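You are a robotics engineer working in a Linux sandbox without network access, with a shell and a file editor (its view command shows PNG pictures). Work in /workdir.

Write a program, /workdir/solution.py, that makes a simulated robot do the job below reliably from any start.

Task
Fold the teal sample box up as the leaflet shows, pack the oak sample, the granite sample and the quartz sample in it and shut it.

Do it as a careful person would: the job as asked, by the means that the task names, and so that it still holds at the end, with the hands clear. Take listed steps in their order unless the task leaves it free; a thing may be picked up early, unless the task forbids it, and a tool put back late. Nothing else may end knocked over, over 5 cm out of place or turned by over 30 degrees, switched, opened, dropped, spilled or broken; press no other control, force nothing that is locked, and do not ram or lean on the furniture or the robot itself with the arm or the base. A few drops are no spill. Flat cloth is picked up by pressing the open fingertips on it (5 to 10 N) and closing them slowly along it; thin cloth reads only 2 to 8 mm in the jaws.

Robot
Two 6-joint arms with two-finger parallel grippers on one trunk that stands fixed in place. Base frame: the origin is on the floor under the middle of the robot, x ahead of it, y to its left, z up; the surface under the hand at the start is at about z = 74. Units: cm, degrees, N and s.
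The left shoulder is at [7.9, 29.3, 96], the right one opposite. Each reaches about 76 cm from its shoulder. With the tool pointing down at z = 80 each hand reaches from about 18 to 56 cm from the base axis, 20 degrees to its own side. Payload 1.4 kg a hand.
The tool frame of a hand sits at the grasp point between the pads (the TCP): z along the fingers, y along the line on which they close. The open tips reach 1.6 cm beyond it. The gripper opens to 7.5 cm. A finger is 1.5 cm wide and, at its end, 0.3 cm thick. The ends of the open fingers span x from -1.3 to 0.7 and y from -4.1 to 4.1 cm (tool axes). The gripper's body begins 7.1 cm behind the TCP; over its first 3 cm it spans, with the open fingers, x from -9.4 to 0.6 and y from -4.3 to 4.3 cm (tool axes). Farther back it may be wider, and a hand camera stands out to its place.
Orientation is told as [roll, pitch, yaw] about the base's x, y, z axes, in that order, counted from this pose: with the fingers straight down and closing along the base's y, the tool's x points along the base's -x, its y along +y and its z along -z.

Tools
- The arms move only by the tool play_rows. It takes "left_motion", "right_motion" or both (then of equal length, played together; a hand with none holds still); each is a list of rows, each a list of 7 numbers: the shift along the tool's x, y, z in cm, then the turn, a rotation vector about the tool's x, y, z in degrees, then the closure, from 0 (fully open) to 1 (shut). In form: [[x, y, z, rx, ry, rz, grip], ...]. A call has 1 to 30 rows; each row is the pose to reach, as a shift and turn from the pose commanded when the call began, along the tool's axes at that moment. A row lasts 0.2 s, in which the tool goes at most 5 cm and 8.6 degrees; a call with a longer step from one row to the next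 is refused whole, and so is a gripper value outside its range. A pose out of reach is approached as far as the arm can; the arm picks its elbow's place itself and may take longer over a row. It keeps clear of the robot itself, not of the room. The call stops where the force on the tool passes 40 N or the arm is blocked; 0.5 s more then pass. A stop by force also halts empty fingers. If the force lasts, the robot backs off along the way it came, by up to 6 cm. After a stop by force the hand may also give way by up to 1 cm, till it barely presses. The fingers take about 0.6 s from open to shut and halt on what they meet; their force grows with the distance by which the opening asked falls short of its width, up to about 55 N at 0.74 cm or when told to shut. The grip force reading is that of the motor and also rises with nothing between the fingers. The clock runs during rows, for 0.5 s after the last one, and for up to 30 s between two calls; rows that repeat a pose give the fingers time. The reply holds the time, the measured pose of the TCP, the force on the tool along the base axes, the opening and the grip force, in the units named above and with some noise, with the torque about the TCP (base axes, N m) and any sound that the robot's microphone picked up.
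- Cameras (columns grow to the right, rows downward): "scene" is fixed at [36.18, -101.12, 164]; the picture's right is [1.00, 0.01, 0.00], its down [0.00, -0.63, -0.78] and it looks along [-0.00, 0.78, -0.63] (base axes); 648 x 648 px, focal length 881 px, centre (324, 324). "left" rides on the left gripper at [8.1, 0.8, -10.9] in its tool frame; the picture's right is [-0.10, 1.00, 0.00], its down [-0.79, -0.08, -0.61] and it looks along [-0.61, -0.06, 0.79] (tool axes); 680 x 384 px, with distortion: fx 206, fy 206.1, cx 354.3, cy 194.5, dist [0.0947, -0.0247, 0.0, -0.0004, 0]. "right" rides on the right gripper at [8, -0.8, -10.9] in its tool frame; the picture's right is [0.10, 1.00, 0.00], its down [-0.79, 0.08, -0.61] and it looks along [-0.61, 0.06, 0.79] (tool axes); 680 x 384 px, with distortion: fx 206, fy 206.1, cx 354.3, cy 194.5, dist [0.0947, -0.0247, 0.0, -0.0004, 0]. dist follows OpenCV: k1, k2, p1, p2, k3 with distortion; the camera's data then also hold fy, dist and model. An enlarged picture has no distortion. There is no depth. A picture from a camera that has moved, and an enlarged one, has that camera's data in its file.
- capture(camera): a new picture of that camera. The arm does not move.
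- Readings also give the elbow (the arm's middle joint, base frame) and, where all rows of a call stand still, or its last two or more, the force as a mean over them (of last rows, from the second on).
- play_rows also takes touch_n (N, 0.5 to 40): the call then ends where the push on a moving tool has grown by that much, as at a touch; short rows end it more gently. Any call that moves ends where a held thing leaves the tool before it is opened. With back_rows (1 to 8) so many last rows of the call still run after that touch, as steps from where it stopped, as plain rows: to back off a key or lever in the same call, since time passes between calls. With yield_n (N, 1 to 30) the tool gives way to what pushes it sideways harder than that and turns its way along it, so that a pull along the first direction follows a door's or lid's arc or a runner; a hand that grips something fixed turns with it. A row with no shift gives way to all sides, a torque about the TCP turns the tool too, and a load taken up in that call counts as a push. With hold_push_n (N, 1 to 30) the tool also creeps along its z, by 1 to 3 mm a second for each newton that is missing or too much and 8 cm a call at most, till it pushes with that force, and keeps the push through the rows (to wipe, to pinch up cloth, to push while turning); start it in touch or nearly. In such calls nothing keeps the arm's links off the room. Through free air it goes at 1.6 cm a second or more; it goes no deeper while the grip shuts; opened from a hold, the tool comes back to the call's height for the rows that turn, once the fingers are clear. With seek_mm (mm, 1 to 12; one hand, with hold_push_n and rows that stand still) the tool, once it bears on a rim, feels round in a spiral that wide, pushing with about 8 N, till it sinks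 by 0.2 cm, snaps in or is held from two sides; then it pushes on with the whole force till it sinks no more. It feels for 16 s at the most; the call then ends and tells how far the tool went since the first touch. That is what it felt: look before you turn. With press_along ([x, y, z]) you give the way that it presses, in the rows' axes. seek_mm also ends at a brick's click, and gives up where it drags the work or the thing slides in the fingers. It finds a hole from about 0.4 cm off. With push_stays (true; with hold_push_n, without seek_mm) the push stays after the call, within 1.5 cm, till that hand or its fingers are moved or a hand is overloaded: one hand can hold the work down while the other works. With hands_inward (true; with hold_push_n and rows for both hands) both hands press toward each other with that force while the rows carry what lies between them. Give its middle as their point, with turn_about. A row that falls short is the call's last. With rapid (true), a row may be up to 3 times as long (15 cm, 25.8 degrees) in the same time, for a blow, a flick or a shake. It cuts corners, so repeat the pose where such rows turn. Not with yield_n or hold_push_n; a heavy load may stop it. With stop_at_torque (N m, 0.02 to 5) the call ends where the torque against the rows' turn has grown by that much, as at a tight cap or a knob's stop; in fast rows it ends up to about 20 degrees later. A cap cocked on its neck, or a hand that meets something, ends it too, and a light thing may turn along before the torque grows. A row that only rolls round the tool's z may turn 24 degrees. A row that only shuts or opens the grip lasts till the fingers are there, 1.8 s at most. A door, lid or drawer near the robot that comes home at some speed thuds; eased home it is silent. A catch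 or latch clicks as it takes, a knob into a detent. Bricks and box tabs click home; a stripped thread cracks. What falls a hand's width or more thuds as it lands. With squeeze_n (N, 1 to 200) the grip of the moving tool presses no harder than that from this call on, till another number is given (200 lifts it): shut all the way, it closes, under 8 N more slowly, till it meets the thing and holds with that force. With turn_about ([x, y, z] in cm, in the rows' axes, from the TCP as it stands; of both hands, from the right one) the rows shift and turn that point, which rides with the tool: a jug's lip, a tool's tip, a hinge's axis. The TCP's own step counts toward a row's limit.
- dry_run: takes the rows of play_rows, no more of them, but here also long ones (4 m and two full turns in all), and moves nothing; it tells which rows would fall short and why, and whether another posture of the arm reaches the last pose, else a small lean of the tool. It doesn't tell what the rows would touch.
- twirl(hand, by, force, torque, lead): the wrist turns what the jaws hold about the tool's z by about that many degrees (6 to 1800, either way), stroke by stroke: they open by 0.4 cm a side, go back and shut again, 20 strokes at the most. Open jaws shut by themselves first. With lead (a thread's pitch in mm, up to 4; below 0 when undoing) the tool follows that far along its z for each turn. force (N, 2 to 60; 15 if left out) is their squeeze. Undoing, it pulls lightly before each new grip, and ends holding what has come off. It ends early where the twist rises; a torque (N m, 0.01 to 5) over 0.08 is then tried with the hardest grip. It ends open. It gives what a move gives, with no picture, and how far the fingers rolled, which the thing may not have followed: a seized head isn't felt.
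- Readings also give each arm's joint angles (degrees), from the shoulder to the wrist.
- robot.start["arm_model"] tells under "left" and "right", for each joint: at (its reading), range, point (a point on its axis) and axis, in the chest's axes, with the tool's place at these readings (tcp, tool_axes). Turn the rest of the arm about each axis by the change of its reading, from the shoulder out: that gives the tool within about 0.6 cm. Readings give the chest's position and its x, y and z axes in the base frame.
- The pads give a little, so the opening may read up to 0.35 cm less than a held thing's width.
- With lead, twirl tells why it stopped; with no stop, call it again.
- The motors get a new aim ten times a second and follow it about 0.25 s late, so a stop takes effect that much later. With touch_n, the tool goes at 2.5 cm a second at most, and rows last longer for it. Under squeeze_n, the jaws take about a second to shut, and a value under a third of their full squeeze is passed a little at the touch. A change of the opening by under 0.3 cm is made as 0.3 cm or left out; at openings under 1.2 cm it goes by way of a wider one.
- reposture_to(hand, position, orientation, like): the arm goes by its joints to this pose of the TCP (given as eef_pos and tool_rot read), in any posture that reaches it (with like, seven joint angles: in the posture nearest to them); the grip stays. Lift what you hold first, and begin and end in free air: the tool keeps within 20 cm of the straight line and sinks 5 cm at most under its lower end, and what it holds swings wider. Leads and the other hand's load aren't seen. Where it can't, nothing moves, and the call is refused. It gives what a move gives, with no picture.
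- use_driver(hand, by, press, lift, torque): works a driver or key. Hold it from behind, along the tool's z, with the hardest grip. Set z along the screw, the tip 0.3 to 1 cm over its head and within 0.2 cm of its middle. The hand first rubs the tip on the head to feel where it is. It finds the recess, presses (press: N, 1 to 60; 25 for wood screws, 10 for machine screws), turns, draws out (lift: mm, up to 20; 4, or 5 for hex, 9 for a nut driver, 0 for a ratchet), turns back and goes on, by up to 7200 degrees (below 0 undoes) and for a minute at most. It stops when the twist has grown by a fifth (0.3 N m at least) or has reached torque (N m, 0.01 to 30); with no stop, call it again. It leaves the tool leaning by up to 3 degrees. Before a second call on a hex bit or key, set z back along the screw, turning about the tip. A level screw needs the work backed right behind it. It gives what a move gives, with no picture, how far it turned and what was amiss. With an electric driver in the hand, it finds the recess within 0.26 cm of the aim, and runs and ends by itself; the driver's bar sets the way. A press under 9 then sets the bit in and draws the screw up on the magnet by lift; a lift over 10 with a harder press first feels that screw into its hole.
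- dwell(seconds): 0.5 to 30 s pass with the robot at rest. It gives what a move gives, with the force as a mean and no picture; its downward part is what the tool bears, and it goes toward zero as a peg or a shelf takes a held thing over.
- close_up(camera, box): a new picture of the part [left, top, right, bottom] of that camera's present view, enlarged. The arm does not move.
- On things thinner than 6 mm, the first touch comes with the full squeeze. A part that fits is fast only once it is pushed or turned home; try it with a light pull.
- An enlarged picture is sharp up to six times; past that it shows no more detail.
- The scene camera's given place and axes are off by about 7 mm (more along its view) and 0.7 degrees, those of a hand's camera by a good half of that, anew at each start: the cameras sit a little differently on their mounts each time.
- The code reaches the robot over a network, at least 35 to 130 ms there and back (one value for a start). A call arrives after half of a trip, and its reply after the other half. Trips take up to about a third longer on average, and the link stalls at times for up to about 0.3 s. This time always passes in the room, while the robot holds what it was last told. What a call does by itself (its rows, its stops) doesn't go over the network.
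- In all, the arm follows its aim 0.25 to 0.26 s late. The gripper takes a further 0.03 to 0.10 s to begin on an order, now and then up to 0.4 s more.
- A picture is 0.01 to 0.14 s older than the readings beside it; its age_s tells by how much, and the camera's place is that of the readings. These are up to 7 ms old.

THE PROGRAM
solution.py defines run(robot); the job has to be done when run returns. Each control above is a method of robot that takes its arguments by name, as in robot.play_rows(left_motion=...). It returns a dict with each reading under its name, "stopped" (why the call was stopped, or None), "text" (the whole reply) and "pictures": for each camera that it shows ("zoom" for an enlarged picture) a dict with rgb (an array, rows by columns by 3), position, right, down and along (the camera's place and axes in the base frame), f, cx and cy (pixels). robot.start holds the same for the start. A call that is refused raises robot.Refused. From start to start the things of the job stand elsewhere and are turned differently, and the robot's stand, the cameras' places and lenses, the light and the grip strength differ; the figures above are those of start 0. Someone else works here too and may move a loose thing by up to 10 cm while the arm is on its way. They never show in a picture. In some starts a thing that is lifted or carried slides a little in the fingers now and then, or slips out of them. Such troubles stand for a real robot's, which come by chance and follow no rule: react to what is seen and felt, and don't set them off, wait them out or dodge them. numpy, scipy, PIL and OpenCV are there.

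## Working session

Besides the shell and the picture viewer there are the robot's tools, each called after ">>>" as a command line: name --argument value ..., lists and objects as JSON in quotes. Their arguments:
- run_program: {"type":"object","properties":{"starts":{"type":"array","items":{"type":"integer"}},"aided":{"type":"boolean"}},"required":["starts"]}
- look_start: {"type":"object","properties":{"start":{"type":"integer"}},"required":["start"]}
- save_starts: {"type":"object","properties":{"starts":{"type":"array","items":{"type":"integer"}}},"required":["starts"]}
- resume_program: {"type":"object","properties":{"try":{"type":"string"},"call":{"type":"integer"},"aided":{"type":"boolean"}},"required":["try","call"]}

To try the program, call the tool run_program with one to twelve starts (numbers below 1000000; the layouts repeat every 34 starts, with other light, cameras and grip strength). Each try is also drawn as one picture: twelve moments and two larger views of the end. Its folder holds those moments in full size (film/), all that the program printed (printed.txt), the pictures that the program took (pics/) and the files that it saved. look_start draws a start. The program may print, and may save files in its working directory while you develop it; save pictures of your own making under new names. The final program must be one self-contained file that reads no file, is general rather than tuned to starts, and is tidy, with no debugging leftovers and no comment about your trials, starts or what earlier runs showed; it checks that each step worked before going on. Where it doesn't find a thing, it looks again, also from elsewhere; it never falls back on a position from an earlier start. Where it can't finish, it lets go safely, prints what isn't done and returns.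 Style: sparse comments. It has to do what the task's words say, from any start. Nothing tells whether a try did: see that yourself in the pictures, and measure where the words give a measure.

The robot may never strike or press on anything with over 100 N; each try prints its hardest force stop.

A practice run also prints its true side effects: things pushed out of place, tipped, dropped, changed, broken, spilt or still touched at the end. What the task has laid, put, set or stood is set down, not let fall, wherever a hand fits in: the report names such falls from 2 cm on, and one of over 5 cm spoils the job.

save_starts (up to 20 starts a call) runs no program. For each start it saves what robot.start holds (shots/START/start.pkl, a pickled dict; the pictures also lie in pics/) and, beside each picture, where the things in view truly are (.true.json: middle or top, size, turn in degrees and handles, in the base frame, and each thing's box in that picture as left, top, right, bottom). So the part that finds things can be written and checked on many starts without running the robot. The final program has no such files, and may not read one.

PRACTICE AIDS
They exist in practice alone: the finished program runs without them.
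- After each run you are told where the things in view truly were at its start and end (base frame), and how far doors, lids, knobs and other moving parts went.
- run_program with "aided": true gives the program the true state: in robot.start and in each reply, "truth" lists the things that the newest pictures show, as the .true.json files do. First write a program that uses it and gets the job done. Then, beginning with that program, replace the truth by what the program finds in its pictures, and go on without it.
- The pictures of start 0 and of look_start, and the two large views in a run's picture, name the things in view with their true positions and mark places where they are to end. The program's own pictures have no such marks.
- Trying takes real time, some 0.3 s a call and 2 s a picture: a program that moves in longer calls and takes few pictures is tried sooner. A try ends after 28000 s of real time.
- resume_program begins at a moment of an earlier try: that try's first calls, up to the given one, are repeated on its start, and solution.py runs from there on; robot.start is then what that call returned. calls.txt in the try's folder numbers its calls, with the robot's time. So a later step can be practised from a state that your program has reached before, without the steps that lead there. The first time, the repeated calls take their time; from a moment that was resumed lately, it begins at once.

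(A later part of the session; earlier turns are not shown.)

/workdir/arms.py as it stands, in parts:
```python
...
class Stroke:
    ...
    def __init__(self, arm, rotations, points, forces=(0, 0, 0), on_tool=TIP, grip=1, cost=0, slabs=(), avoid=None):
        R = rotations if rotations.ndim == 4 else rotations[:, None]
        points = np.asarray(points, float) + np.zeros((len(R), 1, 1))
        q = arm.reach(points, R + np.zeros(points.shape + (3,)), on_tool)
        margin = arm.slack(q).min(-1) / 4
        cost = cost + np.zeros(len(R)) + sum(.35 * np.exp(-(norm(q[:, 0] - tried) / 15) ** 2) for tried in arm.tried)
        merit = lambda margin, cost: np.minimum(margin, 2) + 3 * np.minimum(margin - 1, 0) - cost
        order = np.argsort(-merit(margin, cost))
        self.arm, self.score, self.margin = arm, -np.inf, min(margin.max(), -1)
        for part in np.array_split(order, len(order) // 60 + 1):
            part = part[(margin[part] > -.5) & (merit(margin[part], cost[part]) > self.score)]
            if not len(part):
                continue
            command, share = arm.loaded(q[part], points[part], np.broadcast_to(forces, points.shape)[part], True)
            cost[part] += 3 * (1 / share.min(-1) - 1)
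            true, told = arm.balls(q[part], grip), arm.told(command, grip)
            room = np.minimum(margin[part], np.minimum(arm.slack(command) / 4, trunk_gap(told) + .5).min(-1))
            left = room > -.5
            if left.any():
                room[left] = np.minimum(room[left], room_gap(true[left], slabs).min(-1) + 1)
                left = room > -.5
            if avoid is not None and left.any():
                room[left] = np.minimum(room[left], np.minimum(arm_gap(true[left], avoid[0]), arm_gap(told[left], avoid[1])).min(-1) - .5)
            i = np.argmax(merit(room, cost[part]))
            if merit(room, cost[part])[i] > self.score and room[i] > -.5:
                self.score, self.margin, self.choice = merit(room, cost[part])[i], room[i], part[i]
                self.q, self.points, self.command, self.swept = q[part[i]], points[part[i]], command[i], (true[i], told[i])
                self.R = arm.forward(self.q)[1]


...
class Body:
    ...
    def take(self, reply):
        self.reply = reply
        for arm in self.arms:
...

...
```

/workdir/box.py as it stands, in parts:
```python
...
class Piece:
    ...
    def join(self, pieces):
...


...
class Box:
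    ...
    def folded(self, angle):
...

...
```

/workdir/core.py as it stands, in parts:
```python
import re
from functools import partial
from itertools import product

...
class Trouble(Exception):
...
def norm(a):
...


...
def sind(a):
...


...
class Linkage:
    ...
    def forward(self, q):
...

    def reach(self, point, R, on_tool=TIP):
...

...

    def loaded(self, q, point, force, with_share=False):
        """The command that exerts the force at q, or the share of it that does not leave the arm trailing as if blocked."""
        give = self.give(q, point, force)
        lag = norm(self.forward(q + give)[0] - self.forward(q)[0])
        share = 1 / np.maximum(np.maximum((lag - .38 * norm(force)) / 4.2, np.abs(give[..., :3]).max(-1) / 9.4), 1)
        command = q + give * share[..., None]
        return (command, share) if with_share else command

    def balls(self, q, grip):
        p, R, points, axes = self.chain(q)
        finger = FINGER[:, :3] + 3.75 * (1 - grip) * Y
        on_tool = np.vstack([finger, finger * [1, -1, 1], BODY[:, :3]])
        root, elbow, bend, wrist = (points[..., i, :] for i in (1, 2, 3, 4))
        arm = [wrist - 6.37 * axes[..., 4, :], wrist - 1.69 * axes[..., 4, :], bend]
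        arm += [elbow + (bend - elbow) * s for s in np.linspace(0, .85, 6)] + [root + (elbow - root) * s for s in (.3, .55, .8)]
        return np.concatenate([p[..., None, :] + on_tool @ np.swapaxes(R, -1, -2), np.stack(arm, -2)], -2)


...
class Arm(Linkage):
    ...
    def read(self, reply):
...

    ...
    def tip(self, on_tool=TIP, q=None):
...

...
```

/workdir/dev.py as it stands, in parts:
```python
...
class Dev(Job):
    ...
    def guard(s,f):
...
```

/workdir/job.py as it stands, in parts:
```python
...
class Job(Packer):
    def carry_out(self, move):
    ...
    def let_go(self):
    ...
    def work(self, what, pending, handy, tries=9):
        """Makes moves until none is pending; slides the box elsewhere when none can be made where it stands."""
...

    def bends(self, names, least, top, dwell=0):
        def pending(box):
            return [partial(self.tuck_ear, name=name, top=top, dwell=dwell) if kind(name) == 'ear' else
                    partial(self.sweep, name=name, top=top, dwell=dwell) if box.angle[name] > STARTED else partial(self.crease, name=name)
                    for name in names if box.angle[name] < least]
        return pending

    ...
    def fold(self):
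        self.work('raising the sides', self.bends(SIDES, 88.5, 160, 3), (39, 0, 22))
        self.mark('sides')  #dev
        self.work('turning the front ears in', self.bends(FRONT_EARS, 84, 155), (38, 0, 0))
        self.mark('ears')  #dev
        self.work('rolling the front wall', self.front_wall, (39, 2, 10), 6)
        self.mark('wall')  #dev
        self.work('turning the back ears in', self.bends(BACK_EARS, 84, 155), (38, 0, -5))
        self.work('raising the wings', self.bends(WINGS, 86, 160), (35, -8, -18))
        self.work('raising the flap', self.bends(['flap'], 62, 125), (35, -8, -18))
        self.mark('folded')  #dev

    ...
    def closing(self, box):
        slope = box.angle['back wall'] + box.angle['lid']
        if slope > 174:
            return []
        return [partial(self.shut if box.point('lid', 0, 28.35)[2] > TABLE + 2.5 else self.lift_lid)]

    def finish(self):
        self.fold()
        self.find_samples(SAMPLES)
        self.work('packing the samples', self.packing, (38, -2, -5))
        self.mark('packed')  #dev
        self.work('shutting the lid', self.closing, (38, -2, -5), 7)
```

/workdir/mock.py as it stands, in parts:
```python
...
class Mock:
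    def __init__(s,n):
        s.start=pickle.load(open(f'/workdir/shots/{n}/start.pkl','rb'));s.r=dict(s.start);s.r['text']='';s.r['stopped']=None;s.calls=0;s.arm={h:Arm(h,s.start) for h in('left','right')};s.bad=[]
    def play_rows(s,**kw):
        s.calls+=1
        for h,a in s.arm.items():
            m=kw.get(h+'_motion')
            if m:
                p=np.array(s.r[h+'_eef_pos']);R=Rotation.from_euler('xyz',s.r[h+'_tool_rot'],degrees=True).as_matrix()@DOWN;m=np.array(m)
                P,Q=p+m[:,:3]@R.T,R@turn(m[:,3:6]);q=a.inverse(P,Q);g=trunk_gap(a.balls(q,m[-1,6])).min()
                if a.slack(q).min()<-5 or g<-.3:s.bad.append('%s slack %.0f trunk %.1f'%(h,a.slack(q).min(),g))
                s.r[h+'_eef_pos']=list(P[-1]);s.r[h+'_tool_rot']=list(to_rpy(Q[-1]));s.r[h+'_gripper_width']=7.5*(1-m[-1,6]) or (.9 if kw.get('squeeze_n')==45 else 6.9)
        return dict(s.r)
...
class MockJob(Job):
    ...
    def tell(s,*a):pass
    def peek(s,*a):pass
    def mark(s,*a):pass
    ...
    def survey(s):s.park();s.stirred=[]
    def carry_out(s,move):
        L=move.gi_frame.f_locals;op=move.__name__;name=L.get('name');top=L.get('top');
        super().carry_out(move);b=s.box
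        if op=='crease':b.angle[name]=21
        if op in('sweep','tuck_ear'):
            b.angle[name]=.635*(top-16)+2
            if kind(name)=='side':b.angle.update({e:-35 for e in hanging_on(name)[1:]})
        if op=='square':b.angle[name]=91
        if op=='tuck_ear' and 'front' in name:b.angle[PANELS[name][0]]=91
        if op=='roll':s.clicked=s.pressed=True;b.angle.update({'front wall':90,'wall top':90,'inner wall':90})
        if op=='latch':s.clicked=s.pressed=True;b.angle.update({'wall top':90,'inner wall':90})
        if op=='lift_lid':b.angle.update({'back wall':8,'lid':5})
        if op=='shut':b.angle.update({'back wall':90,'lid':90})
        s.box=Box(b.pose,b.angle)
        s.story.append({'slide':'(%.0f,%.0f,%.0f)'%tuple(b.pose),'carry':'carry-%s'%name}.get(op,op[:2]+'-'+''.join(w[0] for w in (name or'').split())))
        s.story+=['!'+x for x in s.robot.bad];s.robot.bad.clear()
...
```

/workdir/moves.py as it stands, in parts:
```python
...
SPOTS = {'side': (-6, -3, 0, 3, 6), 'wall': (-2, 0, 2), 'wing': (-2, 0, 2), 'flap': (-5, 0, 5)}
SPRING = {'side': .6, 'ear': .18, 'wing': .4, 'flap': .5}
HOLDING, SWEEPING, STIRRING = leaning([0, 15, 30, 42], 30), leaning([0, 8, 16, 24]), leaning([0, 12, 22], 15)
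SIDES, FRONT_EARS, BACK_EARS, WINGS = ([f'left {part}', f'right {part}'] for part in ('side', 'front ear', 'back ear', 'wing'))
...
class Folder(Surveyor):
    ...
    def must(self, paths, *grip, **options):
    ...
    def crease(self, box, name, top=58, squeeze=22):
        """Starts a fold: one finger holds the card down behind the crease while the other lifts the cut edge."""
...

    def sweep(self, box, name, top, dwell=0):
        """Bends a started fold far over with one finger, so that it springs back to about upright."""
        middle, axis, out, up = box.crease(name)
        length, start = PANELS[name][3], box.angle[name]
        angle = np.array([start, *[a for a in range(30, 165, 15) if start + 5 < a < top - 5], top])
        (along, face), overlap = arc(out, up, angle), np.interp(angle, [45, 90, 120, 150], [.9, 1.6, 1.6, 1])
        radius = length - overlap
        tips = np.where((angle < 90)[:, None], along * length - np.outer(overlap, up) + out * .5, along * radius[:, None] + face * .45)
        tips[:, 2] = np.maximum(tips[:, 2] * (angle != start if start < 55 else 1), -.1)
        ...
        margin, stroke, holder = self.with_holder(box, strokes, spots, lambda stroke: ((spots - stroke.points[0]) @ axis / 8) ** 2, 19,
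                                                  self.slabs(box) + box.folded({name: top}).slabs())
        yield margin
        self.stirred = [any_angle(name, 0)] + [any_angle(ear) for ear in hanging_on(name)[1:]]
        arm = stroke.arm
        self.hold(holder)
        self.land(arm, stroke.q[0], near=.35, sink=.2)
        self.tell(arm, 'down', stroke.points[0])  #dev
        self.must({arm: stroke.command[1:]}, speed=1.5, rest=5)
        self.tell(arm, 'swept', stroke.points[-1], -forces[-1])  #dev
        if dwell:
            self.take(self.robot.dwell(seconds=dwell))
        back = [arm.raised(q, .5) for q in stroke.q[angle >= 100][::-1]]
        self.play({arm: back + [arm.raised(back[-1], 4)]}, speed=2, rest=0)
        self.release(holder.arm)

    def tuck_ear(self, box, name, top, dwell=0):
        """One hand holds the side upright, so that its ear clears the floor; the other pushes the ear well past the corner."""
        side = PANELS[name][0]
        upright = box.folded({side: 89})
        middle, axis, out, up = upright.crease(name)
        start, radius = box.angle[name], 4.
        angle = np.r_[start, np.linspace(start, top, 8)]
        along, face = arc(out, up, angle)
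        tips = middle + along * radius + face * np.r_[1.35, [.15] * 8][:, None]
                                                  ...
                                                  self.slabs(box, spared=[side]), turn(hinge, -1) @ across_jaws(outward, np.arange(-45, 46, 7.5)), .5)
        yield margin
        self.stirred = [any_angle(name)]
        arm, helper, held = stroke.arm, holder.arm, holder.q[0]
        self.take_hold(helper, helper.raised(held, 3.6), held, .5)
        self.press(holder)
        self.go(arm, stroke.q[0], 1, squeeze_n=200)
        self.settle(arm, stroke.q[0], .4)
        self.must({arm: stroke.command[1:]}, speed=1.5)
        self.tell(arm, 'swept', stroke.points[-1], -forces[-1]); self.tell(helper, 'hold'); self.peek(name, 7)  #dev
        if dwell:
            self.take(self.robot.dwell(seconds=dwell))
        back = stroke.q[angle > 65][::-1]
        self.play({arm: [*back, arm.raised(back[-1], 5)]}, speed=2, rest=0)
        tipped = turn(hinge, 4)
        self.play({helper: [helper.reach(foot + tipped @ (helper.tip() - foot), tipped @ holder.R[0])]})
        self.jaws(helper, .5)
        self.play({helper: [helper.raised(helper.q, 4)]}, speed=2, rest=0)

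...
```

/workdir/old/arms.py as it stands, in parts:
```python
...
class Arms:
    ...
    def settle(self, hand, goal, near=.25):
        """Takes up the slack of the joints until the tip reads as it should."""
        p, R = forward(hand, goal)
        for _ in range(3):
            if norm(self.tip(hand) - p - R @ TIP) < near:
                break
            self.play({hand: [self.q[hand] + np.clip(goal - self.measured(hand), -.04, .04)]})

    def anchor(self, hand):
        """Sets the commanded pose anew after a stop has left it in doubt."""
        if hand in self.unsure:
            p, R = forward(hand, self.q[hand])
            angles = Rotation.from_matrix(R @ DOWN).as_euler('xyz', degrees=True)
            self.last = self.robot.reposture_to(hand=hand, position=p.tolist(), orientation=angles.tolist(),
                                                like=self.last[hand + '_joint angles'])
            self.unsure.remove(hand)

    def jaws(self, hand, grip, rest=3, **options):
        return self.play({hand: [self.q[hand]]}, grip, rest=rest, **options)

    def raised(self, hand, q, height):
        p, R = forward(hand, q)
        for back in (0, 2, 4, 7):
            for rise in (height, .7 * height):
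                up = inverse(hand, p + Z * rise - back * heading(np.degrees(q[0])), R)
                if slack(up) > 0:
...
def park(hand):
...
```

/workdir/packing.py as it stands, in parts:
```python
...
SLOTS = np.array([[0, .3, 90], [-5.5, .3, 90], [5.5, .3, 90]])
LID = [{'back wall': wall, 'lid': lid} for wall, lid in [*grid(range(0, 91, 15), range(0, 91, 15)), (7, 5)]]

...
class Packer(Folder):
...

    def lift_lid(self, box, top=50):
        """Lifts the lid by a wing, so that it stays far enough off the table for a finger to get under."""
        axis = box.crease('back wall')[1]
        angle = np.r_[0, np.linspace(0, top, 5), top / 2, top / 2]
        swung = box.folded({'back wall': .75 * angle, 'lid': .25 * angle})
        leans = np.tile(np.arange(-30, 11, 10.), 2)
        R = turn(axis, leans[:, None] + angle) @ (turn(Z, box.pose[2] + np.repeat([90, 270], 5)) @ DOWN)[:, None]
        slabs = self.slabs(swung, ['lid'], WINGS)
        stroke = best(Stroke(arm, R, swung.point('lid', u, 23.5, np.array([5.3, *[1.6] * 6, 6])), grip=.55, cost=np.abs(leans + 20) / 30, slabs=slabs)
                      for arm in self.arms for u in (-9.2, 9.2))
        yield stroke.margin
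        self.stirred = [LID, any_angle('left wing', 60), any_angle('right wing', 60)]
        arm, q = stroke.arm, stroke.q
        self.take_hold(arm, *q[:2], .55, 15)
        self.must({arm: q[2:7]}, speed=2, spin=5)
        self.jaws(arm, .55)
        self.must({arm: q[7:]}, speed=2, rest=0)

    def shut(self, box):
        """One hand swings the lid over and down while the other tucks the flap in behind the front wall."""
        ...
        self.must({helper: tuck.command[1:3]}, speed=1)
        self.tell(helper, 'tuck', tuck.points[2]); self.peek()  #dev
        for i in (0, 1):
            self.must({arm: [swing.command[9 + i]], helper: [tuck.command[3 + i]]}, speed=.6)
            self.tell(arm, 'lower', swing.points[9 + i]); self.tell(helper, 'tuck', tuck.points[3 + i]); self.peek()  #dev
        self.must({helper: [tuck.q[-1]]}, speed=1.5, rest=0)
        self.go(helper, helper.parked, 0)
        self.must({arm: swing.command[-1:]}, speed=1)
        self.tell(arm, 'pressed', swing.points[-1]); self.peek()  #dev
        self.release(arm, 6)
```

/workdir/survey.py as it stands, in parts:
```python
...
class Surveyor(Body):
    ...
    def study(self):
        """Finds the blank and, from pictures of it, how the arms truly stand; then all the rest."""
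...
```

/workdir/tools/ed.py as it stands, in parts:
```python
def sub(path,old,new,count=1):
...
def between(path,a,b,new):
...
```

```bash
cd /workdir; cat > /tmp/e.py <<'E'
import sys;sys.path.insert(0,'tools')
from ed import *
between('core.py',"    def loaded(self","    def balls(",'''    def strained(self, q, point, force):
        """The command that exerts the force at q, cut back where the strain passes 1: an arm that trails further counts as blocked."""
        give = self.give(q, point, force)
        lag = norm(self.forward(q + give)[0] - self.forward(q)[0])
        strain = np.maximum((lag - .38 * norm(force)) / 4.2, np.abs(give[..., :3]).max(-1) / 9.4)
        return q + give / np.maximum(strain, 1)[..., None], strain

    def loaded(self, q, point, force):
        return self.strained(q, point, force)[0]

''')
sub('arms.py',"""            command, share = arm.loaded(q[part], points[part], np.broadcast_to(forces, points.shape)[part], True)
            cost[part] += 3 * (1 / share.min(-1) - 1)
""","""            command, strain = arm.strained(q[part], points[part], np.broadcast_to(forces, points.shape)[part])
            cost[part] += np.interp(strain.max(-1), [.6, 1, 3], [0, .3, 7])
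""")
sub('moves.py',"'wing': .4, 'flap': .5}","'wing': .38, 'flap': .3}")
sub('moves.py',"""        self.must({arm: stroke.command[1:]}, speed=1.5, rest=5)
        self.tell(arm, 'swept', stroke.points[-1], -forces[-1])  #dev
        if dwell:
            self.take(self.robot.dwell(seconds=dwell))
        back = [arm.raised""","""        self.push_over(stroke, angle, -out)
        self.tell(arm, 'swept', stroke.points[-1], -forces[-1])  #dev
        self.take(self.robot.dwell(seconds=dwell))
        back = [arm.raised""")
sub('moves.py',"def sweep(self, box, name, top, dwell=0):","def sweep(self, box, name, top, dwell=1):")
sub('moves.py',"""    def tuck_ear(self""","""    def push_over(self, stroke, angle, way):
        \"\"\"The finger bears down only once the panel has come far enough over; else it would slide down to the crease.\"\"\"
        arm, extra, first = stroke.arm, np.zeros(6), 1
        for gate in sorted({*np.flatnonzero(np.isin(angle, (105, 135))), len(angle) - 1}):
            self.must({arm: (stroke.command + np.outer(sind(angle), extra))[first:gate + 1]}, speed=1.5, rest=0)
            for _ in range(4):
                behind = (stroke.points[gate] - arm.tip()) @ way
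                self.tell(arm, 'gate', angle[gate], behind, arm.tip()[2] - stroke.points[gate, 2])  #dev
                if behind < .4 or angle[gate] > 135:
                    break
                step = arm.reach(stroke.points[gate] + way * min(behind + .3, 1.2), stroke.R[gate]) - stroke.q[gate]
                self.must({arm: [arm.q + step]}, rest=0)
                extra += step / sind(angle[gate])
            first = gate + 1

    def tuck_ear(self""")
sub('moves.py',"def tuck_ear(self, box, name, top, dwell=0):","def tuck_ear(self, box, name, top, dwell=1):")
sub('moves.py',"""        self.must({arm: stroke.command[1:]}, speed=1.5)
        self.tell(arm, 'swept', stroke.points[-1], -forces[-1]); self.tell(helper, 'hold'); self.peek(name, 7)  #dev
        if dwell:
            self.take(self.robot.dwell(seconds=dwell))
""","""        self.must({arm: stroke.command[1:]}, speed=1.5, rest=0)
        self.tell(arm, 'swept', stroke.points[-1], -forces[-1]); self.tell(helper, 'hold'); self.peek(name, 7)  #dev
        self.take(self.robot.dwell(seconds=dwell))
""")
sub('job.py',"def bends(self, names, least, top, dwell=0):","def bends(self, names, least, top, dwell=.5):")
sub('job.py',"self.bends(['flap'], 62, 125)","self.bends(['flap'], 62, 128)")
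sub('job.py',"self.bends(SIDES, 88.5, 160, 3)","self.bends(SIDES, 88.5, 160, 4)")
sub('packing.py',"def lift_lid(self, box, top=50):","def lift_lid(self, box, top=60):")
sub('packing.py',"swung = box.folded({'back wall': .75 * angle, 'lid': .25 * angle})","swung = box.folded({'back wall': .7 * angle, 'lid': .3 * angle})")
sub('packing.py',"        self.must({arm: q[2:7]}, speed=2, spin=5)\n","        self.must({arm: q[2:6]}, speed=2, spin=5, rest=5)\n        self.must({arm: q[6:7]}, speed=2, spin=5)\n")
sub('packing.py',"(7, 5)]]","(7, 0), (88, 80), (88, 86), (88, 95)]]")
sub('packing.py',"""        self.tell(arm, 'pressed', swing.points[-1]); self.peek()  #dev
""","""        self.take(self.robot.dwell(seconds=12))
        self.tell(arm, 'pressed', swing.points[-1]); self.peek()  #dev
""")
sub('job.py',"TABLE + 2.5 else","TABLE + 2.2 else")
sub('job.py',"""        self.work('shutting the lid', self.closing, (38, -2, -5), 7)
""","""        for _ in range(3):
            self.work('shutting the lid', self.closing, (38, -2, -5), 7)
            self.take(self.robot.dwell(seconds=20))
            self.stirred = [LID]
            self.survey()
            if not self.closing(self.box):
                return
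        raise Trouble('the lid does not stay shut')


def run(robot):
    job = Job(robot)
    try:
        job.study()
        job.finish()
        print('The box is folded, packed and shut.')
    except (Trouble, robot.Refused) as trouble:
        print('Not done:', trouble)
        with suppress(Trouble, robot.Refused):
            job.let_go()
            job.park()
""")
sub('core.py',"import re\n","import re\nfrom contextlib import suppress\n")
sub('mock.py',"(.9 if kw.get('squeeze_n')==45 else 6.9)","(.9 if s.pinch else 6.9)")
sub('mock.py',"s.bad=[]\n","s.bad=[];s.pinch=False\n")
sub('mock.py',"        super().carry_out(move);b=s.box","        s.robot.pinch=op=='roll';super().carry_out(move);b=s.box")
E
python /tmp/e.py
cat > tools/build.py <<'E'
"""Concatenates the modules into a self-contained program.  python tools/build.py [out]"""
import re,sys
out=[]
for name in 'core box sight room arms survey moves packing job'.split():
    lines=[l for l in open(f'/workdir/{name}.py').read().split('\n') if not l.rstrip().endswith('#dev') and not re.match(r'from \w+ import \*',l)]
    out.append('\n'.join(lines).strip('\n'))
open(sys.argv[1] if len(sys.argv)>1 else '/workdir/solution.py','w').write('\n\n\n'.join(out)+'\n')
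E
cat > tools/devsol.py <<'E'
import sys;sys.path.insert(0,'/workdir')
from dev import *
def run(robot):
    j=Dev(robot);j.guard(lambda:(j.study(),j.mark('study'),j.finish()))
E
cp tools/devsol.py solution.py; python tools/build.py /tmp/full.py; wc /tmp/full.py; python -m pyflakes /tmp/full.py 2>&1 | head; (time python mock.py 25 13) 2>&1 | cut -c1-600
```

```text
 1613 10507 82958 /tmp/full.py
python3.13: No module named pyflakes
25 ok 9s cr-rs cr-ls sw-rs sw-ls tu-rfe carry-oak (38,0,180) tu-lfe cr-iw ro- tu-rbe tu-lbe cr-rw cr-lw sw-lw sw-rw cr-f sw-f carry-oak carry-granite carry-quartz li- sh-
13 ok 9s cr-ls cr-rs sw-rs sw-ls tu-rfe tu-lfe !left slack 7 trunk -1.5 !left slack 7 trunk -1.5 !left slack 6 trunk -1.0 cr-iw ro- tu-rbe tu-lbe cr-rw sw-rw (35,-8,-18) cr-lw sw-lw cr-f sw-f carry-oak carry-granite carry-quartz li- sh-

real	0m18.930s
user	0m18.300s
sys	0m0.752s
```

>>> run_program --starts '[13,6,21,9]' --aided true

```text
start 13: the program ran to its end; ended at 718 s after 435 calls; force stops 0; side effects: none; picture: runs/084_start13/film.png
truly, at the start (base frame, cm): teal sample box middle [39.0, -11.9, 74.1], turned 25.0 degrees; oak sample middle [40.9, 43.6, 75.0], turned 87.0 degrees; teal sample box inside top [38.9, -11.7, 74.3], turned 25.0 degrees; granite sample middle [32.7, -35.4, 75.0], turned 109.0 degrees; quartz sample middle [44.0, -39.0, 75.0], turned 43.0 degrees; teal sample box left front ear middle [32.5, -26.7, 74.1], turned to -0.0 degrees (shut 90.0, open 0.0); teal sample box left lid wing middle [20.2, 2.6, 74.1], turned to 0.0 degrees (shut 90.0, open 0.0); teal sample box lid middle [30.4, 7.0, 74.1], turned to -0.0 degrees (shut 90.0, open 0.0); teal sample box back wall middle [34.6, -2.2, 74.1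], turned to -0.0 degrees (shut 90.0, open 0.0); teal sample box left back ear middle [23.6, -7.3, 74.1], turned to 0.0 degrees (shut 90.0, open 0.0); teal sample box wall top middle [44.6, -24.1, 74.1], turned to -0.0 degrees (shut 90.0, open 0.0); teal sample box inner wall middle [45.7, -26.6, 74.1], turned to -0.0 degrees (shut 90.0, open 0.0); teal sample box left side middle [28.0, -16.9, 74.1], turned to 0.0 degrees (shut 90.0, open 0.0); teal sample box front wall middle [43.4, -21.6, 74.1], turned to -0.0 degrees (shut 90.0, open 0.0); teal sample box lid flap middle [26.4, 15.7, 74.1], turned to 0.0 degrees (shut 90.0, open 0.0); teal sample box right lid wing middle [40.3, 11.9, 74.1], turned to 0.0 degrees (shut 90.0, open 0.0)
truly, at the end (base frame, cm): teal sample box middle [38.3, 0.9, 74.2], turned 2.0 degrees; oak sample middle [40.9, 43.6, 75.0], turned 87.0 degrees; teal sample box inside top [38.3, 1.0, 74.3], turned 2.0 degrees; granite sample middle [32.7, -35.4, 75.0], turned 110.0 degrees; quartz sample middle [44.0, -39.0, 75.0], turned 43.0 degrees; teal sample box lid flap middle [37.1, 31.2, 74.2], turned to 0.1 degrees (shut 90.0, open 0.0); teal sample box left lid wing middle [26.4, 21.4, 74.2], turned to 0.0 degrees (shut 90.0, open 0.0); teal sample box lid middle [37.5, 21.6, 74.2], turned to -0.0 degrees (shut 90.0, open 0.0); teal sample box left back ear middle [27.2, 10.8, 76.6], turned to -23.7 degrees (shut 90.0, open 0.0); teal sample box right lid wing middle [48.6, 22.4, 74.2], turned to 0.1 degrees (shut 90.0, open 0.0); teal sample box wall top middle [38.7, -7.0, 79.1], turned to 79.4 degrees (shut 90.0, open 0.0); teal sample box back wall middle [37.9, 11.5, 74.2], turned to 0.0 degrees (shut 90.0, open 0.0); teal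 sample box left front ear middle [32.0, -7.2, 76.6], turned to 89.6 degrees (shut 90.0, open 0.0); teal sample box front wall middle [38.7, -7.3, 76.6], turned to 89.5 degrees (shut 90.0, open 0.0); teal sample box inner wall middle [38.6, -6.6, 76.8], turned to 99.6 degrees (shut 90.0, open 0.0); teal sample box right back ear middle [48.1, 11.8, 76.6], turned to -11.9 degrees (shut 90.0, open 0.0)
truly, parts that move: teal sample box left front ear turns from 90 (shut) to 0 (open) degrees: -0 at the start, -46.9 to 172 on the way, 89.6 at the end; teal sample box left lid wing turns from 90 (shut) to 0 (open) degrees: 0 at the start, 0 to 0 on the way, 0 at the end; teal sample box lid turns from 90 (shut) to 0 (open) degrees: -0 at the start, -0.1 to 0.2 on the way, -0 at the end; teal sample box back wall turns from 90 (shut) to 0 (open) degrees: -0 at the start, -0.7 to 1.2 on the way, 0 at the end; teal sample box left back ear turns from 90 (shut) to 0 (open) degrees: 0 at the start, -56.9 to 0 on the way, -23.7 at the end; teal sample box wall top turns from 90 (shut) to 0 (open) degrees: -0 at the start, -0 to 92.1 on the way, 79.4 at the end; teal sample box inner wall turns from 90 (shut) to 0 (open) degrees: -0 at the start, -0 to 111.5 on the way, 99.6 at the end; teal sample box left side turns from 90 (shut) to 0 (open) degrees: 0 at the start, 0 to 154.1 on the way, 90.3 at the end
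<study@51> cr-ls=28 cr-rs=11 [the finger slid over the edge] cr-rs=8 [the finger slid over the edge] cr-rs=12 sw-rs=93 sw-ls=90 <sides@195> (38,-0,1) tu-lfe=93 tu-rfe=94 <ears@257> cr-iw=26 [the inner wall did not come down] ro- ro- ro- ro- ro- FAILED: rolling the front wall

start 6: the program ran to its end; ended at 903 s after 534 calls; force stops 0; side effects: none; picture: runs/084_start6/film.png
truly, at the start (base frame, cm): teal sample box middle [46.3, 7.2, 74.1], turned 150.0 degrees; oak sample middle [53.1, 34.3, 75.0], turned -52.0 degrees; teal sample box inside top [46.2, 7.1, 74.3], turned 150.0 degrees; granite sample middle [56.0, -32.0, 75.0], turned -168.0 degrees; quartz sample middle [44.4, -48.7, 75.0], turned 25.0 degrees; teal sample box right side middle [35.8, 13.2, 74.1], turned to 0.0 degrees (shut 90.0, open 0.0); teal sample box right back ear middle [30.6, 4.0, 74.1], turned to 0.0 degrees (shut 90.0, open 0.0); teal sample box lid flap middle [31.3, -19.2, 74.1], turned to 0.0 degrees (shut 90.0, open 0.0); teal sample box right front ear middle [41.1, 22.6, 74.1], turned to -0.0 degrees (shut 90.0, open 0.0); teal sample box lid middle [36.1, -10.8, 74.1], turned to 0.0 degrees (shut 90.0, open 0.0); teal sample box back wall middle [41.1, -2.0, 74.1], turned to -0.0 degrees (shut 90.0, open 0.0); teal sample box left lid wing middle [45.6, -16.5, 74.1], turned to 0.0 degrees (shut 90.0, open 0.0); teal sample box right lid wing middle [26.3, -5.6, 74.1], turned to 0.0 degrees (shut 90.0, open 0.0); teal sample box front wall middle [51.6, 16.5, 74.1], turned to -0.0 degrees (shut 90.0, open 0.0); teal sample box wall top middle [53.0, 18.9, 74.1], turned to -0.0 degrees (shut 90.0, open 0.0); teal sample box inner wall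 middle [54.3, 21.3, 74.1], turned to 0.0 degrees (shut 90.0, open 0.0)
truly, at the end (base frame, cm): teal sample box middle [39.6, -1.9, 74.2], turned 178.0 degrees; oak sample middle [53.1, 34.3, 75.0], turned -52.0 degrees; teal sample box inside top [39.6, -2.1, 74.3], turned 178.0 degrees; granite sample middle [56.0, -32.0, 75.0], turned -168.0 degrees; quartz sample middle [44.4, -48.7, 75.0], turned 25.0 degrees; teal sample box right lid wing middle [27.8, -22.6, 74.2], turned to 0.0 degrees (shut 90.0, open 0.0); teal sample box lid flap middle [38.6, -32.3, 74.2], turned to 0.0 degrees (shut 90.0, open 0.0); teal sample box lid middle [38.9, -22.6, 74.2], turned to -0.0 degrees (shut 90.0, open 0.0); teal sample box right back ear middle [29.0, -12.1, 76.6], turned to -11.3 degrees (shut 90.0, open 0.0); teal sample box back wall middle [39.2, -12.5, 74.2], turned to 0.0 degrees (shut 90.0, open 0.0); teal sample box left lid wing middle [50.0, -23.3, 74.2], turned to 0.1 degrees (shut 90.0, open 0.0); teal sample box wall top middle [39.8, 5.9, 79.1], turned to 79.4 degrees (shut 90.0, open 0.0); teal sample box right front ear middle [33.1, 6.1, 76.6], turned to 89.6 degrees (shut 90.0, open 0.0); teal sample box left back ear middle [49.4, -12.8, 76.6], turned to -10.5 degrees (shut 90.0, open 0.0); teal sample box front wall middle [39.8, 6.2, 76.6], turned to 89.5 degrees (shut 90.0, open 0.0); teal sample box inner wall middle [39.8, 5.5, 76.8], turned to 99.6 degrees (shut 90.0, open 0.0)
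truly, parts that move: teal sample box right side turns from 90 (shut) to 0 (open) degrees: 0 at the start, 0 to 153.1 on the way, 89.6 at the end; teal sample box right back ear turns from 90 (shut) to 0 (open) degrees: 0 at the start, -53.5 to 0 on the way, -11.3 at the end; teal sample box lid flap turns from 90 (shut) to 0 (open) degrees: 0 at the start, 0 to 0 on the way, 0 at the end; teal sample box right front ear turns from 90 (shut) to 0 (open) degrees: -0 at the start, -44.4 to 172 on the way, 89.6 at the end; teal sample box lid turns from 90 (shut) to 0 (open) degrees: 0 at the start, -0.1 to 0.3 on the way, -0 at the end; teal sample box back wall turns from 90 (shut) to 0 (open) degrees: -0 at the start, -0.4 to 1.4 on the way, 0 at the end; teal sample box left lid wing turns from 90 (shut) to 0 (open) degrees: 0 at the start, 0 to 0.1 on the way, 0.1 at the end; teal sample box right lid wing turns from 90 (shut) to 0 (open) degrees: 0 at the start, 0 to 0 on the way, 0 at the end
<study@51> cr-rs=28 [the finger slid over the edge] cr-ls=-2 cr-ls=19 sw-ls=91 sw-rs=90 <sides@172> tu-rfe=90 tu-lfe=49 tu-lfe=50 tu-lfe=47 tu-lfe=55 tu-lfe=48 (38,0,180) tu-lfe=104 <ears@354> cr-iw=20 [the inner wall did not come down] ro- ro- ro- ro- ro- FAILED: rolling the front wall

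start 21: the program ran to its end; ended at 758 s after 454 calls; force stops 0; side effects: none; picture: runs/084_start21/film.png
truly, at the start (base frame, cm): teal sample box middle [43.5, -8.0, 74.1], turned 24.0 degrees; oak sample middle [37.3, 40.2, 75.0], turned -126.0 degrees; teal sample box inside top [43.5, -7.8, 74.3], turned 24.0 degrees; granite sample middle [34.6, -34.2, 75.0], turned -137.0 degrees; quartz sample middle [52.7, -39.2, 75.0], turned -148.0 degrees; teal sample box lid middle [35.0, 10.9, 74.1], turned to -0.0 degrees (shut 90.0, open 0.0); teal sample box left lid wing middle [24.7, 6.6, 74.1], turned to 0.0 degrees (shut 90.0, open 0.0); teal sample box back wall middle [39.1, 1.7, 74.1], turned to -0.0 degrees (shut 90.0, open 0.0); teal sample box lid flap middle [31.0, 19.7, 74.1], turned to 0.0 degrees (shut 90.0, open 0.0); teal sample box left back ear middle [28.2, -3.3, 74.1], turned to 0.0 degrees (shut 90.0, open 0.0); teal sample box right lid wing middle [44.9, 15.8, 74.1], turned to 0.0 degrees (shut 90.0, open 0.0); teal sample box left front ear middle [37.0, -22.8, 74.1], turned to -0.0 degrees (shut 90.0, open 0.0); teal sample box right back ear middle [50.2, 6.7, 74.1], turned to 0.0 degrees (shut 90.0, open 0.0); teal sample box left side middle [32.5, -13.0, 74.1], turned to 0.0 degrees (shut 90.0, open 0.0); teal sample box wall top middle [49.1, -20.2, 74.1], turned to -0.0 degrees (shut 90.0, open 0.0); teal sample box front wall middle [48.0, -17.6, 74.1], turned to -0.0 degrees (shut 90.0, open 0.0)
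truly, at the end (base frame, cm): teal sample box middle [36.4, 1.5, 74.2], turned 8.0 degrees; oak sample middle [33.0, 50.4, 75.0], turned 179.0 degrees; teal sample box inside top [36.4, 1.7, 74.3], turned 8.0 degrees; granite sample middle [34.6, -34.2, 75.0], turned -137.0 degrees; quartz sample middle [52.7, -39.2, 75.0], turned -148.0 degrees; teal sample box lid flap middle [32.0, 31.5, 74.2], turned to 0.2 degrees (shut 90.0, open 0.0); teal sample box lid middle [33.4, 22.0, 74.2], turned to -0.0 degrees (shut 90.0, open 0.0); teal sample box left lid wing middle [22.4, 20.7, 74.2], turned to 0.0 degrees (shut 90.0, open 0.0); teal sample box right lid wing middle [44.3, 23.9, 74.2], turned to 0.0 degrees (shut 90.0, open 0.0); teal sample box wall top middle [38.1, -9.6, 78.4], turned to 34.1 degrees (shut 90.0, open 0.0); teal sample box left back ear middle [24.5, 10.3, 76.6], turned to -19.0 degrees (shut 90.0, open 0.0); teal sample box inner wall middle [37.7, -7.4, 79.7], turned to 69.5 degrees (shut 90.0, open 0.0); teal sample box back wall middle [34.9, 12.0, 74.2], turned to 0.0 degrees (shut 90.0, open 0.0); teal sample box right back ear middle [45.4, 13.3, 76.6], turned to -21.0 degrees (shut 90.0, open 0.0); teal sample box left front ear middle [31.0, -7.3, 76.5], turned to 89.4 degrees (shut 90.0, open 0.0); teal sample box front wall middle [37.8, -8.1, 76.1], turned to 52.1 degrees (shut 90.0, open 0.0)
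truly, parts that move: teal sample box lid turns from 90 (shut) to 0 (open) degrees: -0 at the start, -0.8 to 0.2 on the way, -0 at the end; teal sample box left lid wing turns from 90 (shut) to 0 (open) degrees: 0 at the start, 0 to 0 on the way, 0 at the end; teal sample box back wall turns from 90 (shut) to 0 (open) degrees: -0 at the start, -1.5 to 0.9 on the way, 0 at the end; teal sample box lid flap turns from 90 (shut) to 0 (open) degrees: 0 at the start, 0 to 0.2 on the way, 0.2 at the end; teal sample box left back ear turns from 90 (shut) to 0 (open) degrees: 0 at the start, -78.9 to 0 on the way, -19 at the end; teal sample box right lid wing turns from 90 (shut) to 0 (open) degrees: 0 at the start, 0 to 0 on the way, 0 at the end; teal sample box left front ear turns from 90 (shut) to 0 (open) degrees: -0 at the start, -78.9 to 172 on the way, 89.4 at the end; teal sample box right back ear turns from 90 (shut) to 0 (open) degrees: 0 at the start, -65.5 to 0.1 on the way, -21 at the end
<study@51> cr-ls=27 cr-rs=17 sw-rs=93 sw-ls=57 sw-ls=94 <sides@172> tu-lfe=94 ca-o (38,-0,8) tu-rfe=94 <ears@265> cr-iw=24 [the inner wall did not come down] ro- ro- ro- ro- ro- FAILED: rolling the front wall

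start 9: the program ran to its end; ended at 829 s after 492 calls; force stops 0; side effects: none; picture: runs/084_start9/film.png
truly, at the start (base frame, cm): teal sample box middle [42.9, 0.2, 74.1], turned -9.0 degrees; oak sample middle [58.1, 39.3, 75.0], turned -45.0 degrees; teal sample box inside top [42.9, 0.4, 74.3], turned -9.0 degrees; granite sample middle [32.7, -28.3, 75.0], turned 98.0 degrees; quartz sample middle [56.2, -25.7, 75.0], turned 171.0 degrees; teal sample box left back ear middle [32.7, 12.6, 74.1], turned to 0.0 degrees (shut 90.0, open 0.0); teal sample box left side middle [30.9, 2.2, 74.1], turned to 0.0 degrees (shut 90.0, open 0.0); teal sample box left lid wing middle [35.4, 22.8, 74.1], turned to 0.0 degrees (shut 90.0, open 0.0); teal sample box back wall middle [44.6, 10.7, 74.1], turned to -0.0 degrees (shut 90.0, open 0.0); teal sample box lid middle [46.3, 20.6, 74.1], turned to 0.0 degrees (shut 90.0, open 0.0); teal sample box left front ear middle [29.2, -8.4, 74.1], turned to -0.0 degrees (shut 90.0, open 0.0); teal sample box front wall middle [41.1, -10.3, 74.1], turned to -0.0 degrees (shut 90.0, open 0.0); teal sample box wall top middle [40.7, -13.0, 74.1], turned to -0.0 degrees (shut 90.0, open 0.0); teal sample box inner wall middle [40.2, -15.7, 74.1], turned to -0.0 degrees (shut 90.0, open 0.0); teal sample box right back ear middle [56.5, 8.7, 74.1], turned to 0.0 degrees (shut 90.0, open 0.0); teal sample box lid flap middle [47.8, 30.2, 74.1], turned to 0.0 degrees (shut 90.0, open 0.0)
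truly, at the end (base frame, cm): teal sample box middle [37.9, 1.8, 74.2], turned 1.0 degrees; oak sample middle [58.1, 39.3, 75.0], turned -45.0 degrees; teal sample box inside top [37.9, 2.0, 74.3], turned 1.0 degrees; granite sample middle [32.7, -28.3, 75.0], turned 98.0 degrees; quartz sample middle [56.2, -25.7, 75.0], turned 171.0 degrees; teal sample box lid flap middle [37.2, 32.2, 74.2], turned to 0.0 degrees (shut 90.0, open 0.0); teal sample box left lid wing middle [26.3, 22.6, 74.2], turned to 0.0 degrees (shut 90.0, open 0.0); teal sample box lid middle [37.4, 22.5, 74.2], turned to -0.0 degrees (shut 90.0, open 0.0); teal sample box left back ear middle [27.1, 12.0, 76.6], turned to -19.1 degrees (shut 90.0, open 0.0); teal sample box back wall middle [37.6, 12.4, 74.2], turned to 0.0 degrees (shut 90.0, open 0.0); teal sample box right lid wing middle [48.5, 23.1, 74.2], turned to 0.5 degrees (shut 90.0, open 0.0); teal sample box wall top middle [38.0, -6.0, 79.1], turned to 80.3 degrees (shut 90.0, open 0.0); teal sample box left front ear middle [31.4, -6.2, 76.5], turned to 89.6 degrees (shut 90.0, open 0.0); teal sample box right back ear middle [48.1, 12.5, 76.6], turned to -18.6 degrees (shut 90.0, open 0.0); teal sample box front wall middle [38.0, -6.4, 76.6], turned to 89.5 degrees (shut 90.0, open 0.0); teal sample box inner wall middle [38.0, -5.6, 76.8], turned to 98.7 degrees (shut 90.0, open 0.0)
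truly, parts that move: teal sample box left back ear turns from 90 (shut) to 0 (open) degrees: 0 at the start, -78.5 to 0 on the way, -19.1 at the end; teal sample box left side turns from 90 (shut) to 0 (open) degrees: 0 at the start, 0 to 160.9 on the way, 91.4 at the end; teal sample box left lid wing turns from 90 (shut) to 0 (open) degrees: 0 at the start, 0 to 0 on the way, 0 at the end; teal sample box back wall turns from 90 (shut) to 0 (open) degrees: -0 at the start, -0.9 to 0.8 on the way, 0 at the end; teal sample box lid turns from 90 (shut) to 0 (open) degrees: 0 at the start, -0.1 to 0.1 on the way, -0 at the end; teal sample box left front ear turns from 90 (shut) to 0 (open) degrees: -0 at the start, -78.6 to 172 on the way, 89.6 at the end; teal sample box front wall turns from 90 (shut) to 0 (open) degrees: -0 at the start, -0.1 to 90.6 on the way, 89.5 at the end; teal sample box wall top turns from 90 (shut) to 0 (open) degrees: -0 at the start, -0 to 92.1 on the way, 80.3 at the end
<study@52> cr-ls=27 [a move was cut short] sw-ls=31 [a move was cut short] sw-ls=43 sw-ls=59 sw-ls=95 (39,0,22) cr-rs=20 sw-rs=94 <sides@250> tu-rfe=94 (38,-0,1) tu-lfe=93 <ears@315> cr-iw=21 [the inner wall did not come down] ro- ro- ro- ro- ro- FAILED: rolling the front wall
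```

```bash
ls /workdir/runs | tail -5
```

```text
083_start25
084_start13
084_start21
084_start6
084_start9
```

```bash
cd /workdir; cat > tools/lg.sh <<'E'
#!/bin/bash
# compact log: lg.sh run [from-call] [to-call] [width]
awk -v n=${2:-0} -v m=${3:-99999} '$1>=n && $1<=m' /workdir/runs/$1*/log.txt | sed -E 's/ +/ /g; s/\[ /[/g; s/ \]/]/g; s/\([01]\.[0-9]\)//g; s/the commanded pose is now the measured one//g; s/\] stopped in.*/]/; s/seen .* TRUE/seen TRUE/; s/out of reach, approached as far as the arm can//' | grep -v "CHECKPOINT\|confirm\| > " | cut -c1-${4:-200}
E
echo 13; tools/lg.sh 084_start13 270 365;echo 21; tools/lg.sh 084_start21 280 350;
```

```text
13
277 seen TRUE [38.1 0. 2.] ls 90 rs 92 lfe 93 rfe 94 lbe -24 rbe -12 iw 21
277 rolling the front wall [('roll', None)] [1.3]
284 hold l tip [38. 1.6 74.1] rpy [-12. 7. 29.] F [-0.2 -0.3 14.9] w 0.00 [38. 1.2 74.3]
290 rolled r tip [37.6 -6.9 76.1] rpy [2. -14. 2.] F [-1.8 -0.5 3.5] w 2.62 [-0.7 0.3 0.1]
291 TRUE [38.1 0. 2.] ls 90 rs 92 lfe 90 rfe 91 lbe -24 rbe -12 fw 88 wt 92 iw 59
292 pinch r tip [37.6 -7.2 76.2] rpy [3. -13. 1.] F [0.2 -2.3 2.2] w 1.50
293 TRUE [38.1 0. 2.] ls 90 rs 92 lfe 90 rfe 90 lbe -24 rbe -12 fw 89 wt 79 iw 88
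293 trouble: the inner wall did not come down
305 seen TRUE [38.2 -0.1 1.] ls 90 rs 92 lfe 89 rfe 90 lbe -24 rbe -12 fw 50 wt 50 iw 54
305 rolling the front wall [('roll', None)] [2.4]
312 hold l tip [34.3 1.4 74.] rpy [-14. -1. 30.] F [1.2 -0. 15.9] w 0.00 [34.2 1. 74.3]
317 !! ['stopped in row 30 (right hand): the held thing left the tool; ']
318 rolled r tip [38.6 -6.7 76.3] rpy [2. -1. 1.] F [-0.4 0.6 1.1] w 2.59 [0.2 0.5 0.4]
319 TRUE [38.3 0.3 3.] ls 90 rs 92 lfe 90 rfe 90 lbe -24 rbe -12 fw 87 wt 69 iw 82
320 pinch r tip [38.6 -7.2 76.4] rpy [1. -1. 2.] F [1.7 1.4 1.9] w 0.85
321 TRUE [38.4 0.4 2.] ls 90 rs 92 lfe 90 rfe 90 lbe -24 rbe -12 fw 90 wt 68 iw 112
322 eased r tip [38.6 -7.2 76.4] rpy [1. -1. 2.] F [0.7 1.2 1.6] w 0.90 17.6
323 eased r tip [38.6 -7.2 76.4] rpy [1. -1. 2.] F [1. 1.5 1.9] w 0.90 10.8
324 seated r tip [38.5 -7.6 74.] rpy [-0. -1. 2.] F [0.2 1.9 13.6] w 0.91 None
325 TRUE [38.4 0.2 2.] ls 90 rs 92 lfe 90 rfe 90 lbe -24 rbe -12 fw 90 wt 79 iw 102
339 seen TRUE [38.3 0.5 2.] ls 90 rs 92 lfe 90 rfe 90 lbe -24 rbe -12 fw 90 wt 78 iw 101
339 rolling the front wall [('roll', None)] [2.]
346 hold l tip [38. 5.1 74.] rpy [14. -0. -150.] F [0.3 0.6 13.5] w 0.00 [38.2 4.7 74.3]
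352 rolled r tip [38.4 -7. 75.6] rpy [-0. 0. 2.] F [-0.6 -1.2 0.1] w 2.74 [-0.1 -0.3 -0.3]
353 TRUE [38.3 1. 2.] ls 90 rs 92 lfe 90 rfe 90 lbe -24 rbe -12 fw 90 wt 78 iw 101
354 pinch r tip [38.6 -6.7 75.7] rpy [1. -0. 2.] F [2.2 3. 1.] w 0.86
355 TRUE [38.3 1. 2.] ls 90 rs 92 lfe 90 rfe 90 lbe -24 rbe -12 fw 90 wt 79 iw 102
356 eased r tip [38.6 -6.7 75.6] rpy [1. -0. 2.] F [1.3 2.6 1.1] w 0.91 17.4
357 eased r tip [38.6 -6.8 75.7] rpy [1. -0. 2.] F [1.4 2.3 0.6] w 0.91 11.4
358 !! ['heard: click, click'] None [1.7, 1.1, 14.6] [-0.2, 0.2, 14.7]
358 seated r tip [38.5 -6.7 73.9] rpy [1. -0. 2.] F [-0.5 0.8 14.7] w 0.94 click, click
359 TRUE [38.3 1. 2.] ls 90 rs 92 lfe 90 rfe 90 lbe -24 rbe -12 fw 90 wt 80 iw 100
21
290 seen TRUE [36.6 0. 8.] ls 92 rs 91 lfe 95 rfe 94 lbe -19 rbe -21 iw 23
290 rolling the front wall [('roll', None)] [1.3]
297 hold l tip [36.7 4.8 73.9] rpy [-13. 7. 59.] F [0.6 -0.9 13.5] w 0.00 [36.9 4.6 74.3]
303 rolled r tip [38. -6.4 76.] rpy [2. -14. 8.] F [-1.8 -0.3 2.5] w 2.64 [-0.5 0.2 0.]
304 TRUE [36.6 0.1 8.] ls 92 rs 91 lfe 90 rfe 90 lbe -19 rbe -21 fw 89 wt 97 iw 54
305 pinch r tip [38. -6.8 76.] rpy [3. -13. 7.] F [0.5 -2.6 1.7] w 1.52
306 TRUE [36.6 0.1 8.] ls 92 rs 91 lfe 90 rfe 90 lbe -19 rbe -21 fw 89 wt 78 iw 90
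306 trouble: the inner wall did not come down
318 seen TRUE [36.7 0. 7.] ls 92 rs 91 lfe 90 rfe 89 lbe -19 rbe -21 fw 51 wt 52 iw 56
318 rolling the front wall [('roll', None)] [1.9]
325 hold l tip [37.1 1.8 73.9] rpy [15. -0. -150.] F [1. -0.7 11.6] w 0.00 [37.4 1.7 74.3]
330 !! ['stopped in row 30 (right hand): the held thing left the tool; ']
331 rolled r tip [38.5 -6. 76.5] rpy [1. -0. 8.] F [-0.7 -0.6 3.7] w 2.44 [0.1 0.6 0.5]
332 TRUE [36.6 0.6 8.] ls 92 rs 92 lfe 90 rfe 90 lbe -19 rbe -21 fw 88 wt 67 iw 88
333 pinch r tip [38.6 -6.3 76.2] rpy [1. -0. 7.] F [1.8 1.6 -0.1] w 0.84
334 TRUE [36.6 1. 7.] ls 92 rs 92 lfe 90 rfe 90 lbe -19 rbe -21 fw 90 wt 68 iw 112
335 eased r tip [38.6 -6.3 76.2] rpy [1. -0. 7.] F [1.5 1.6 -0.] w 0.88 18.2
336 eased r tip [38.6 -6.3 76.2] rpy [1. -0. 7.] F [0.4 1.5 0.1] w 0.92 7.5
337 seated r tip [38.6 -6.6 74.2] rpy [0. -1. 8.] F [1. 1.3 17.3] w 0.92 None
338 TRUE [36.6 0.8 7.] ls 92 rs 92 lfe 90 rfe 90 lbe -19 rbe -21 fw 90 wt 70 iw 110
```

```bash
cd /workdir; tools/lg.sh 078 215 245; for s in 6 9; do echo $s; grep -B3 -A1 "did not come down" runs/084_start$s/log.txt | sed -E 's/ +/ /g' | cut -c1-170; done; grep -h "clamp" runs/084*/log.txt | sed -E 's/ +/ /g' | awk '{print $NF}' | tr '\n' ' '; echo; grep "pinch\|eased" runs/077*/log.txt | sed -E 's/ +/ /g'
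```

```text
215 rolling the front wall [('roll', None)] [1.3]
222 hold r tip [43.9 -8.6 74.] rpy [12. 7. -29.] F [-0.3 0.4 15.2] w 0.00 [43.9 -8.3 74.3]
228 rolled l tip [43.7 -0.1 75.6] rpy [-1. -13. -4.] F [-2.5 1.1 1.3] w 2.62 [-0.8 -0.2 -0.4]
229 TRUE [43.8 -7.8 176.] ls 90 rs 91 lfe 90 rfe 90 lbe -18 rbe -43 fw 89 wt 96 iw 57
230 pinch l tip [43.6 0.5 75.7] rpy [-1. -13. -4.] F [1.6 -0.1 2.9] w 0.84
231 TRUE [43.8 -7.8 176.] ls 90 rs 91 lfe 90 rfe 90 lbe -18 rbe -43 fw 90 wt 69 iw 111
232 eased l tip [43.6 0.5 75.7] rpy [-1. -13. -4.] F [1.2 -0.7 0.6] w 0.87 18.4
233 eased l tip [43.6 0.5 75.7] rpy [-1. -13. -4.] F [0.9 -0.5 0.7] w 0.91 7.6
234 seated l tip [43.3 0.9 74.] rpy [-0. -12. -4.] F [0.5 0. 17.7] w 0.91 None
235 TRUE [43.8 -7.8 176.] ls 90 rs 91 lfe 90 rfe 90 lbe -18 rbe -43 fw 90 wt 80 iw 101
6
390 TRUE [ 39.1 -0.8 180. ] ls 91 rs 90 lfe 91 rfe 90 lbe -10 rbe -11 fw 88 wt 92 iw 60
391 pinch l tip [37.6 7.1 76.2] rpy [ -3. -14. -0.] F [0.3 2.8 2.8] w 1.42
392 TRUE [ 39.1 -0.8 180. ] ls 91 rs 90 lfe 90 rfe 90 lbe -10 rbe -11 fw 90 wt 75 iw 94
392 trouble: the inner wall did not come down
404 seen 0.80 [ 38. -0.3 179.6] ls 92(0.9) rs 90(0.7) lfe 89(0.7) rfe 87(0.7) lbe -11(0.9) rbe -11(0.6) fw 56(0.4) wt 4(0.3) iw 84(0.6) TRUE [ 39.1 -0.8 180. ] ls 91 rs 8
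9
351 TRUE [37.8 1.1 1. ] ls 92 rs 92 lfe 90 rfe 90 lbe -19 rbe -18 fw 88 wt 92 iw 59
352 pinch r tip [36.7 -6.3 76.1] rpy [ 2. -14. 0.] F [-0.3 -2.4 2.6] w 1.67
353 TRUE [37.8 1.1 1. ] ls 92 rs 92 lfe 90 rfe 90 lbe -19 rbe -18 fw 89 wt 83 iw 82
353 trouble: the inner wall did not come down
365 seen 0.58 [37.3 1.9 0.9] ls 92(0.8) rs 93(1.0) lfe 92(0.0) rfe 94(0.0) lbe -36(0.4) rbe -21(0.7) fw 15(0.1) iw 128(0.4) TRUE [37.9 1.8 1. ] ls 92 rs 92 lfe 90 rfe 90 
19.6 20.2 19.8 19.2 19.1 18.1 17.5 17.7 18.3 0.0 17.1 17.8 18.3 20.1 19.1 
247 pinch l tip [43.5 0.6 75. ] rpy [ -0. -12. -4.] F [ 2. -2.4 -0.6] w 0.84
249 eased l tip [43.5 0.6 75. ] rpy [ -0. -12. -4.] F [ 0.1 -1. -1.8] w 0.87 18.6
251 eased l tip [43.5 0.6 75. ] rpy [ -0. -12. -4.] F [-0.2 -0.9 -1.9] w 0.91 6.9
```

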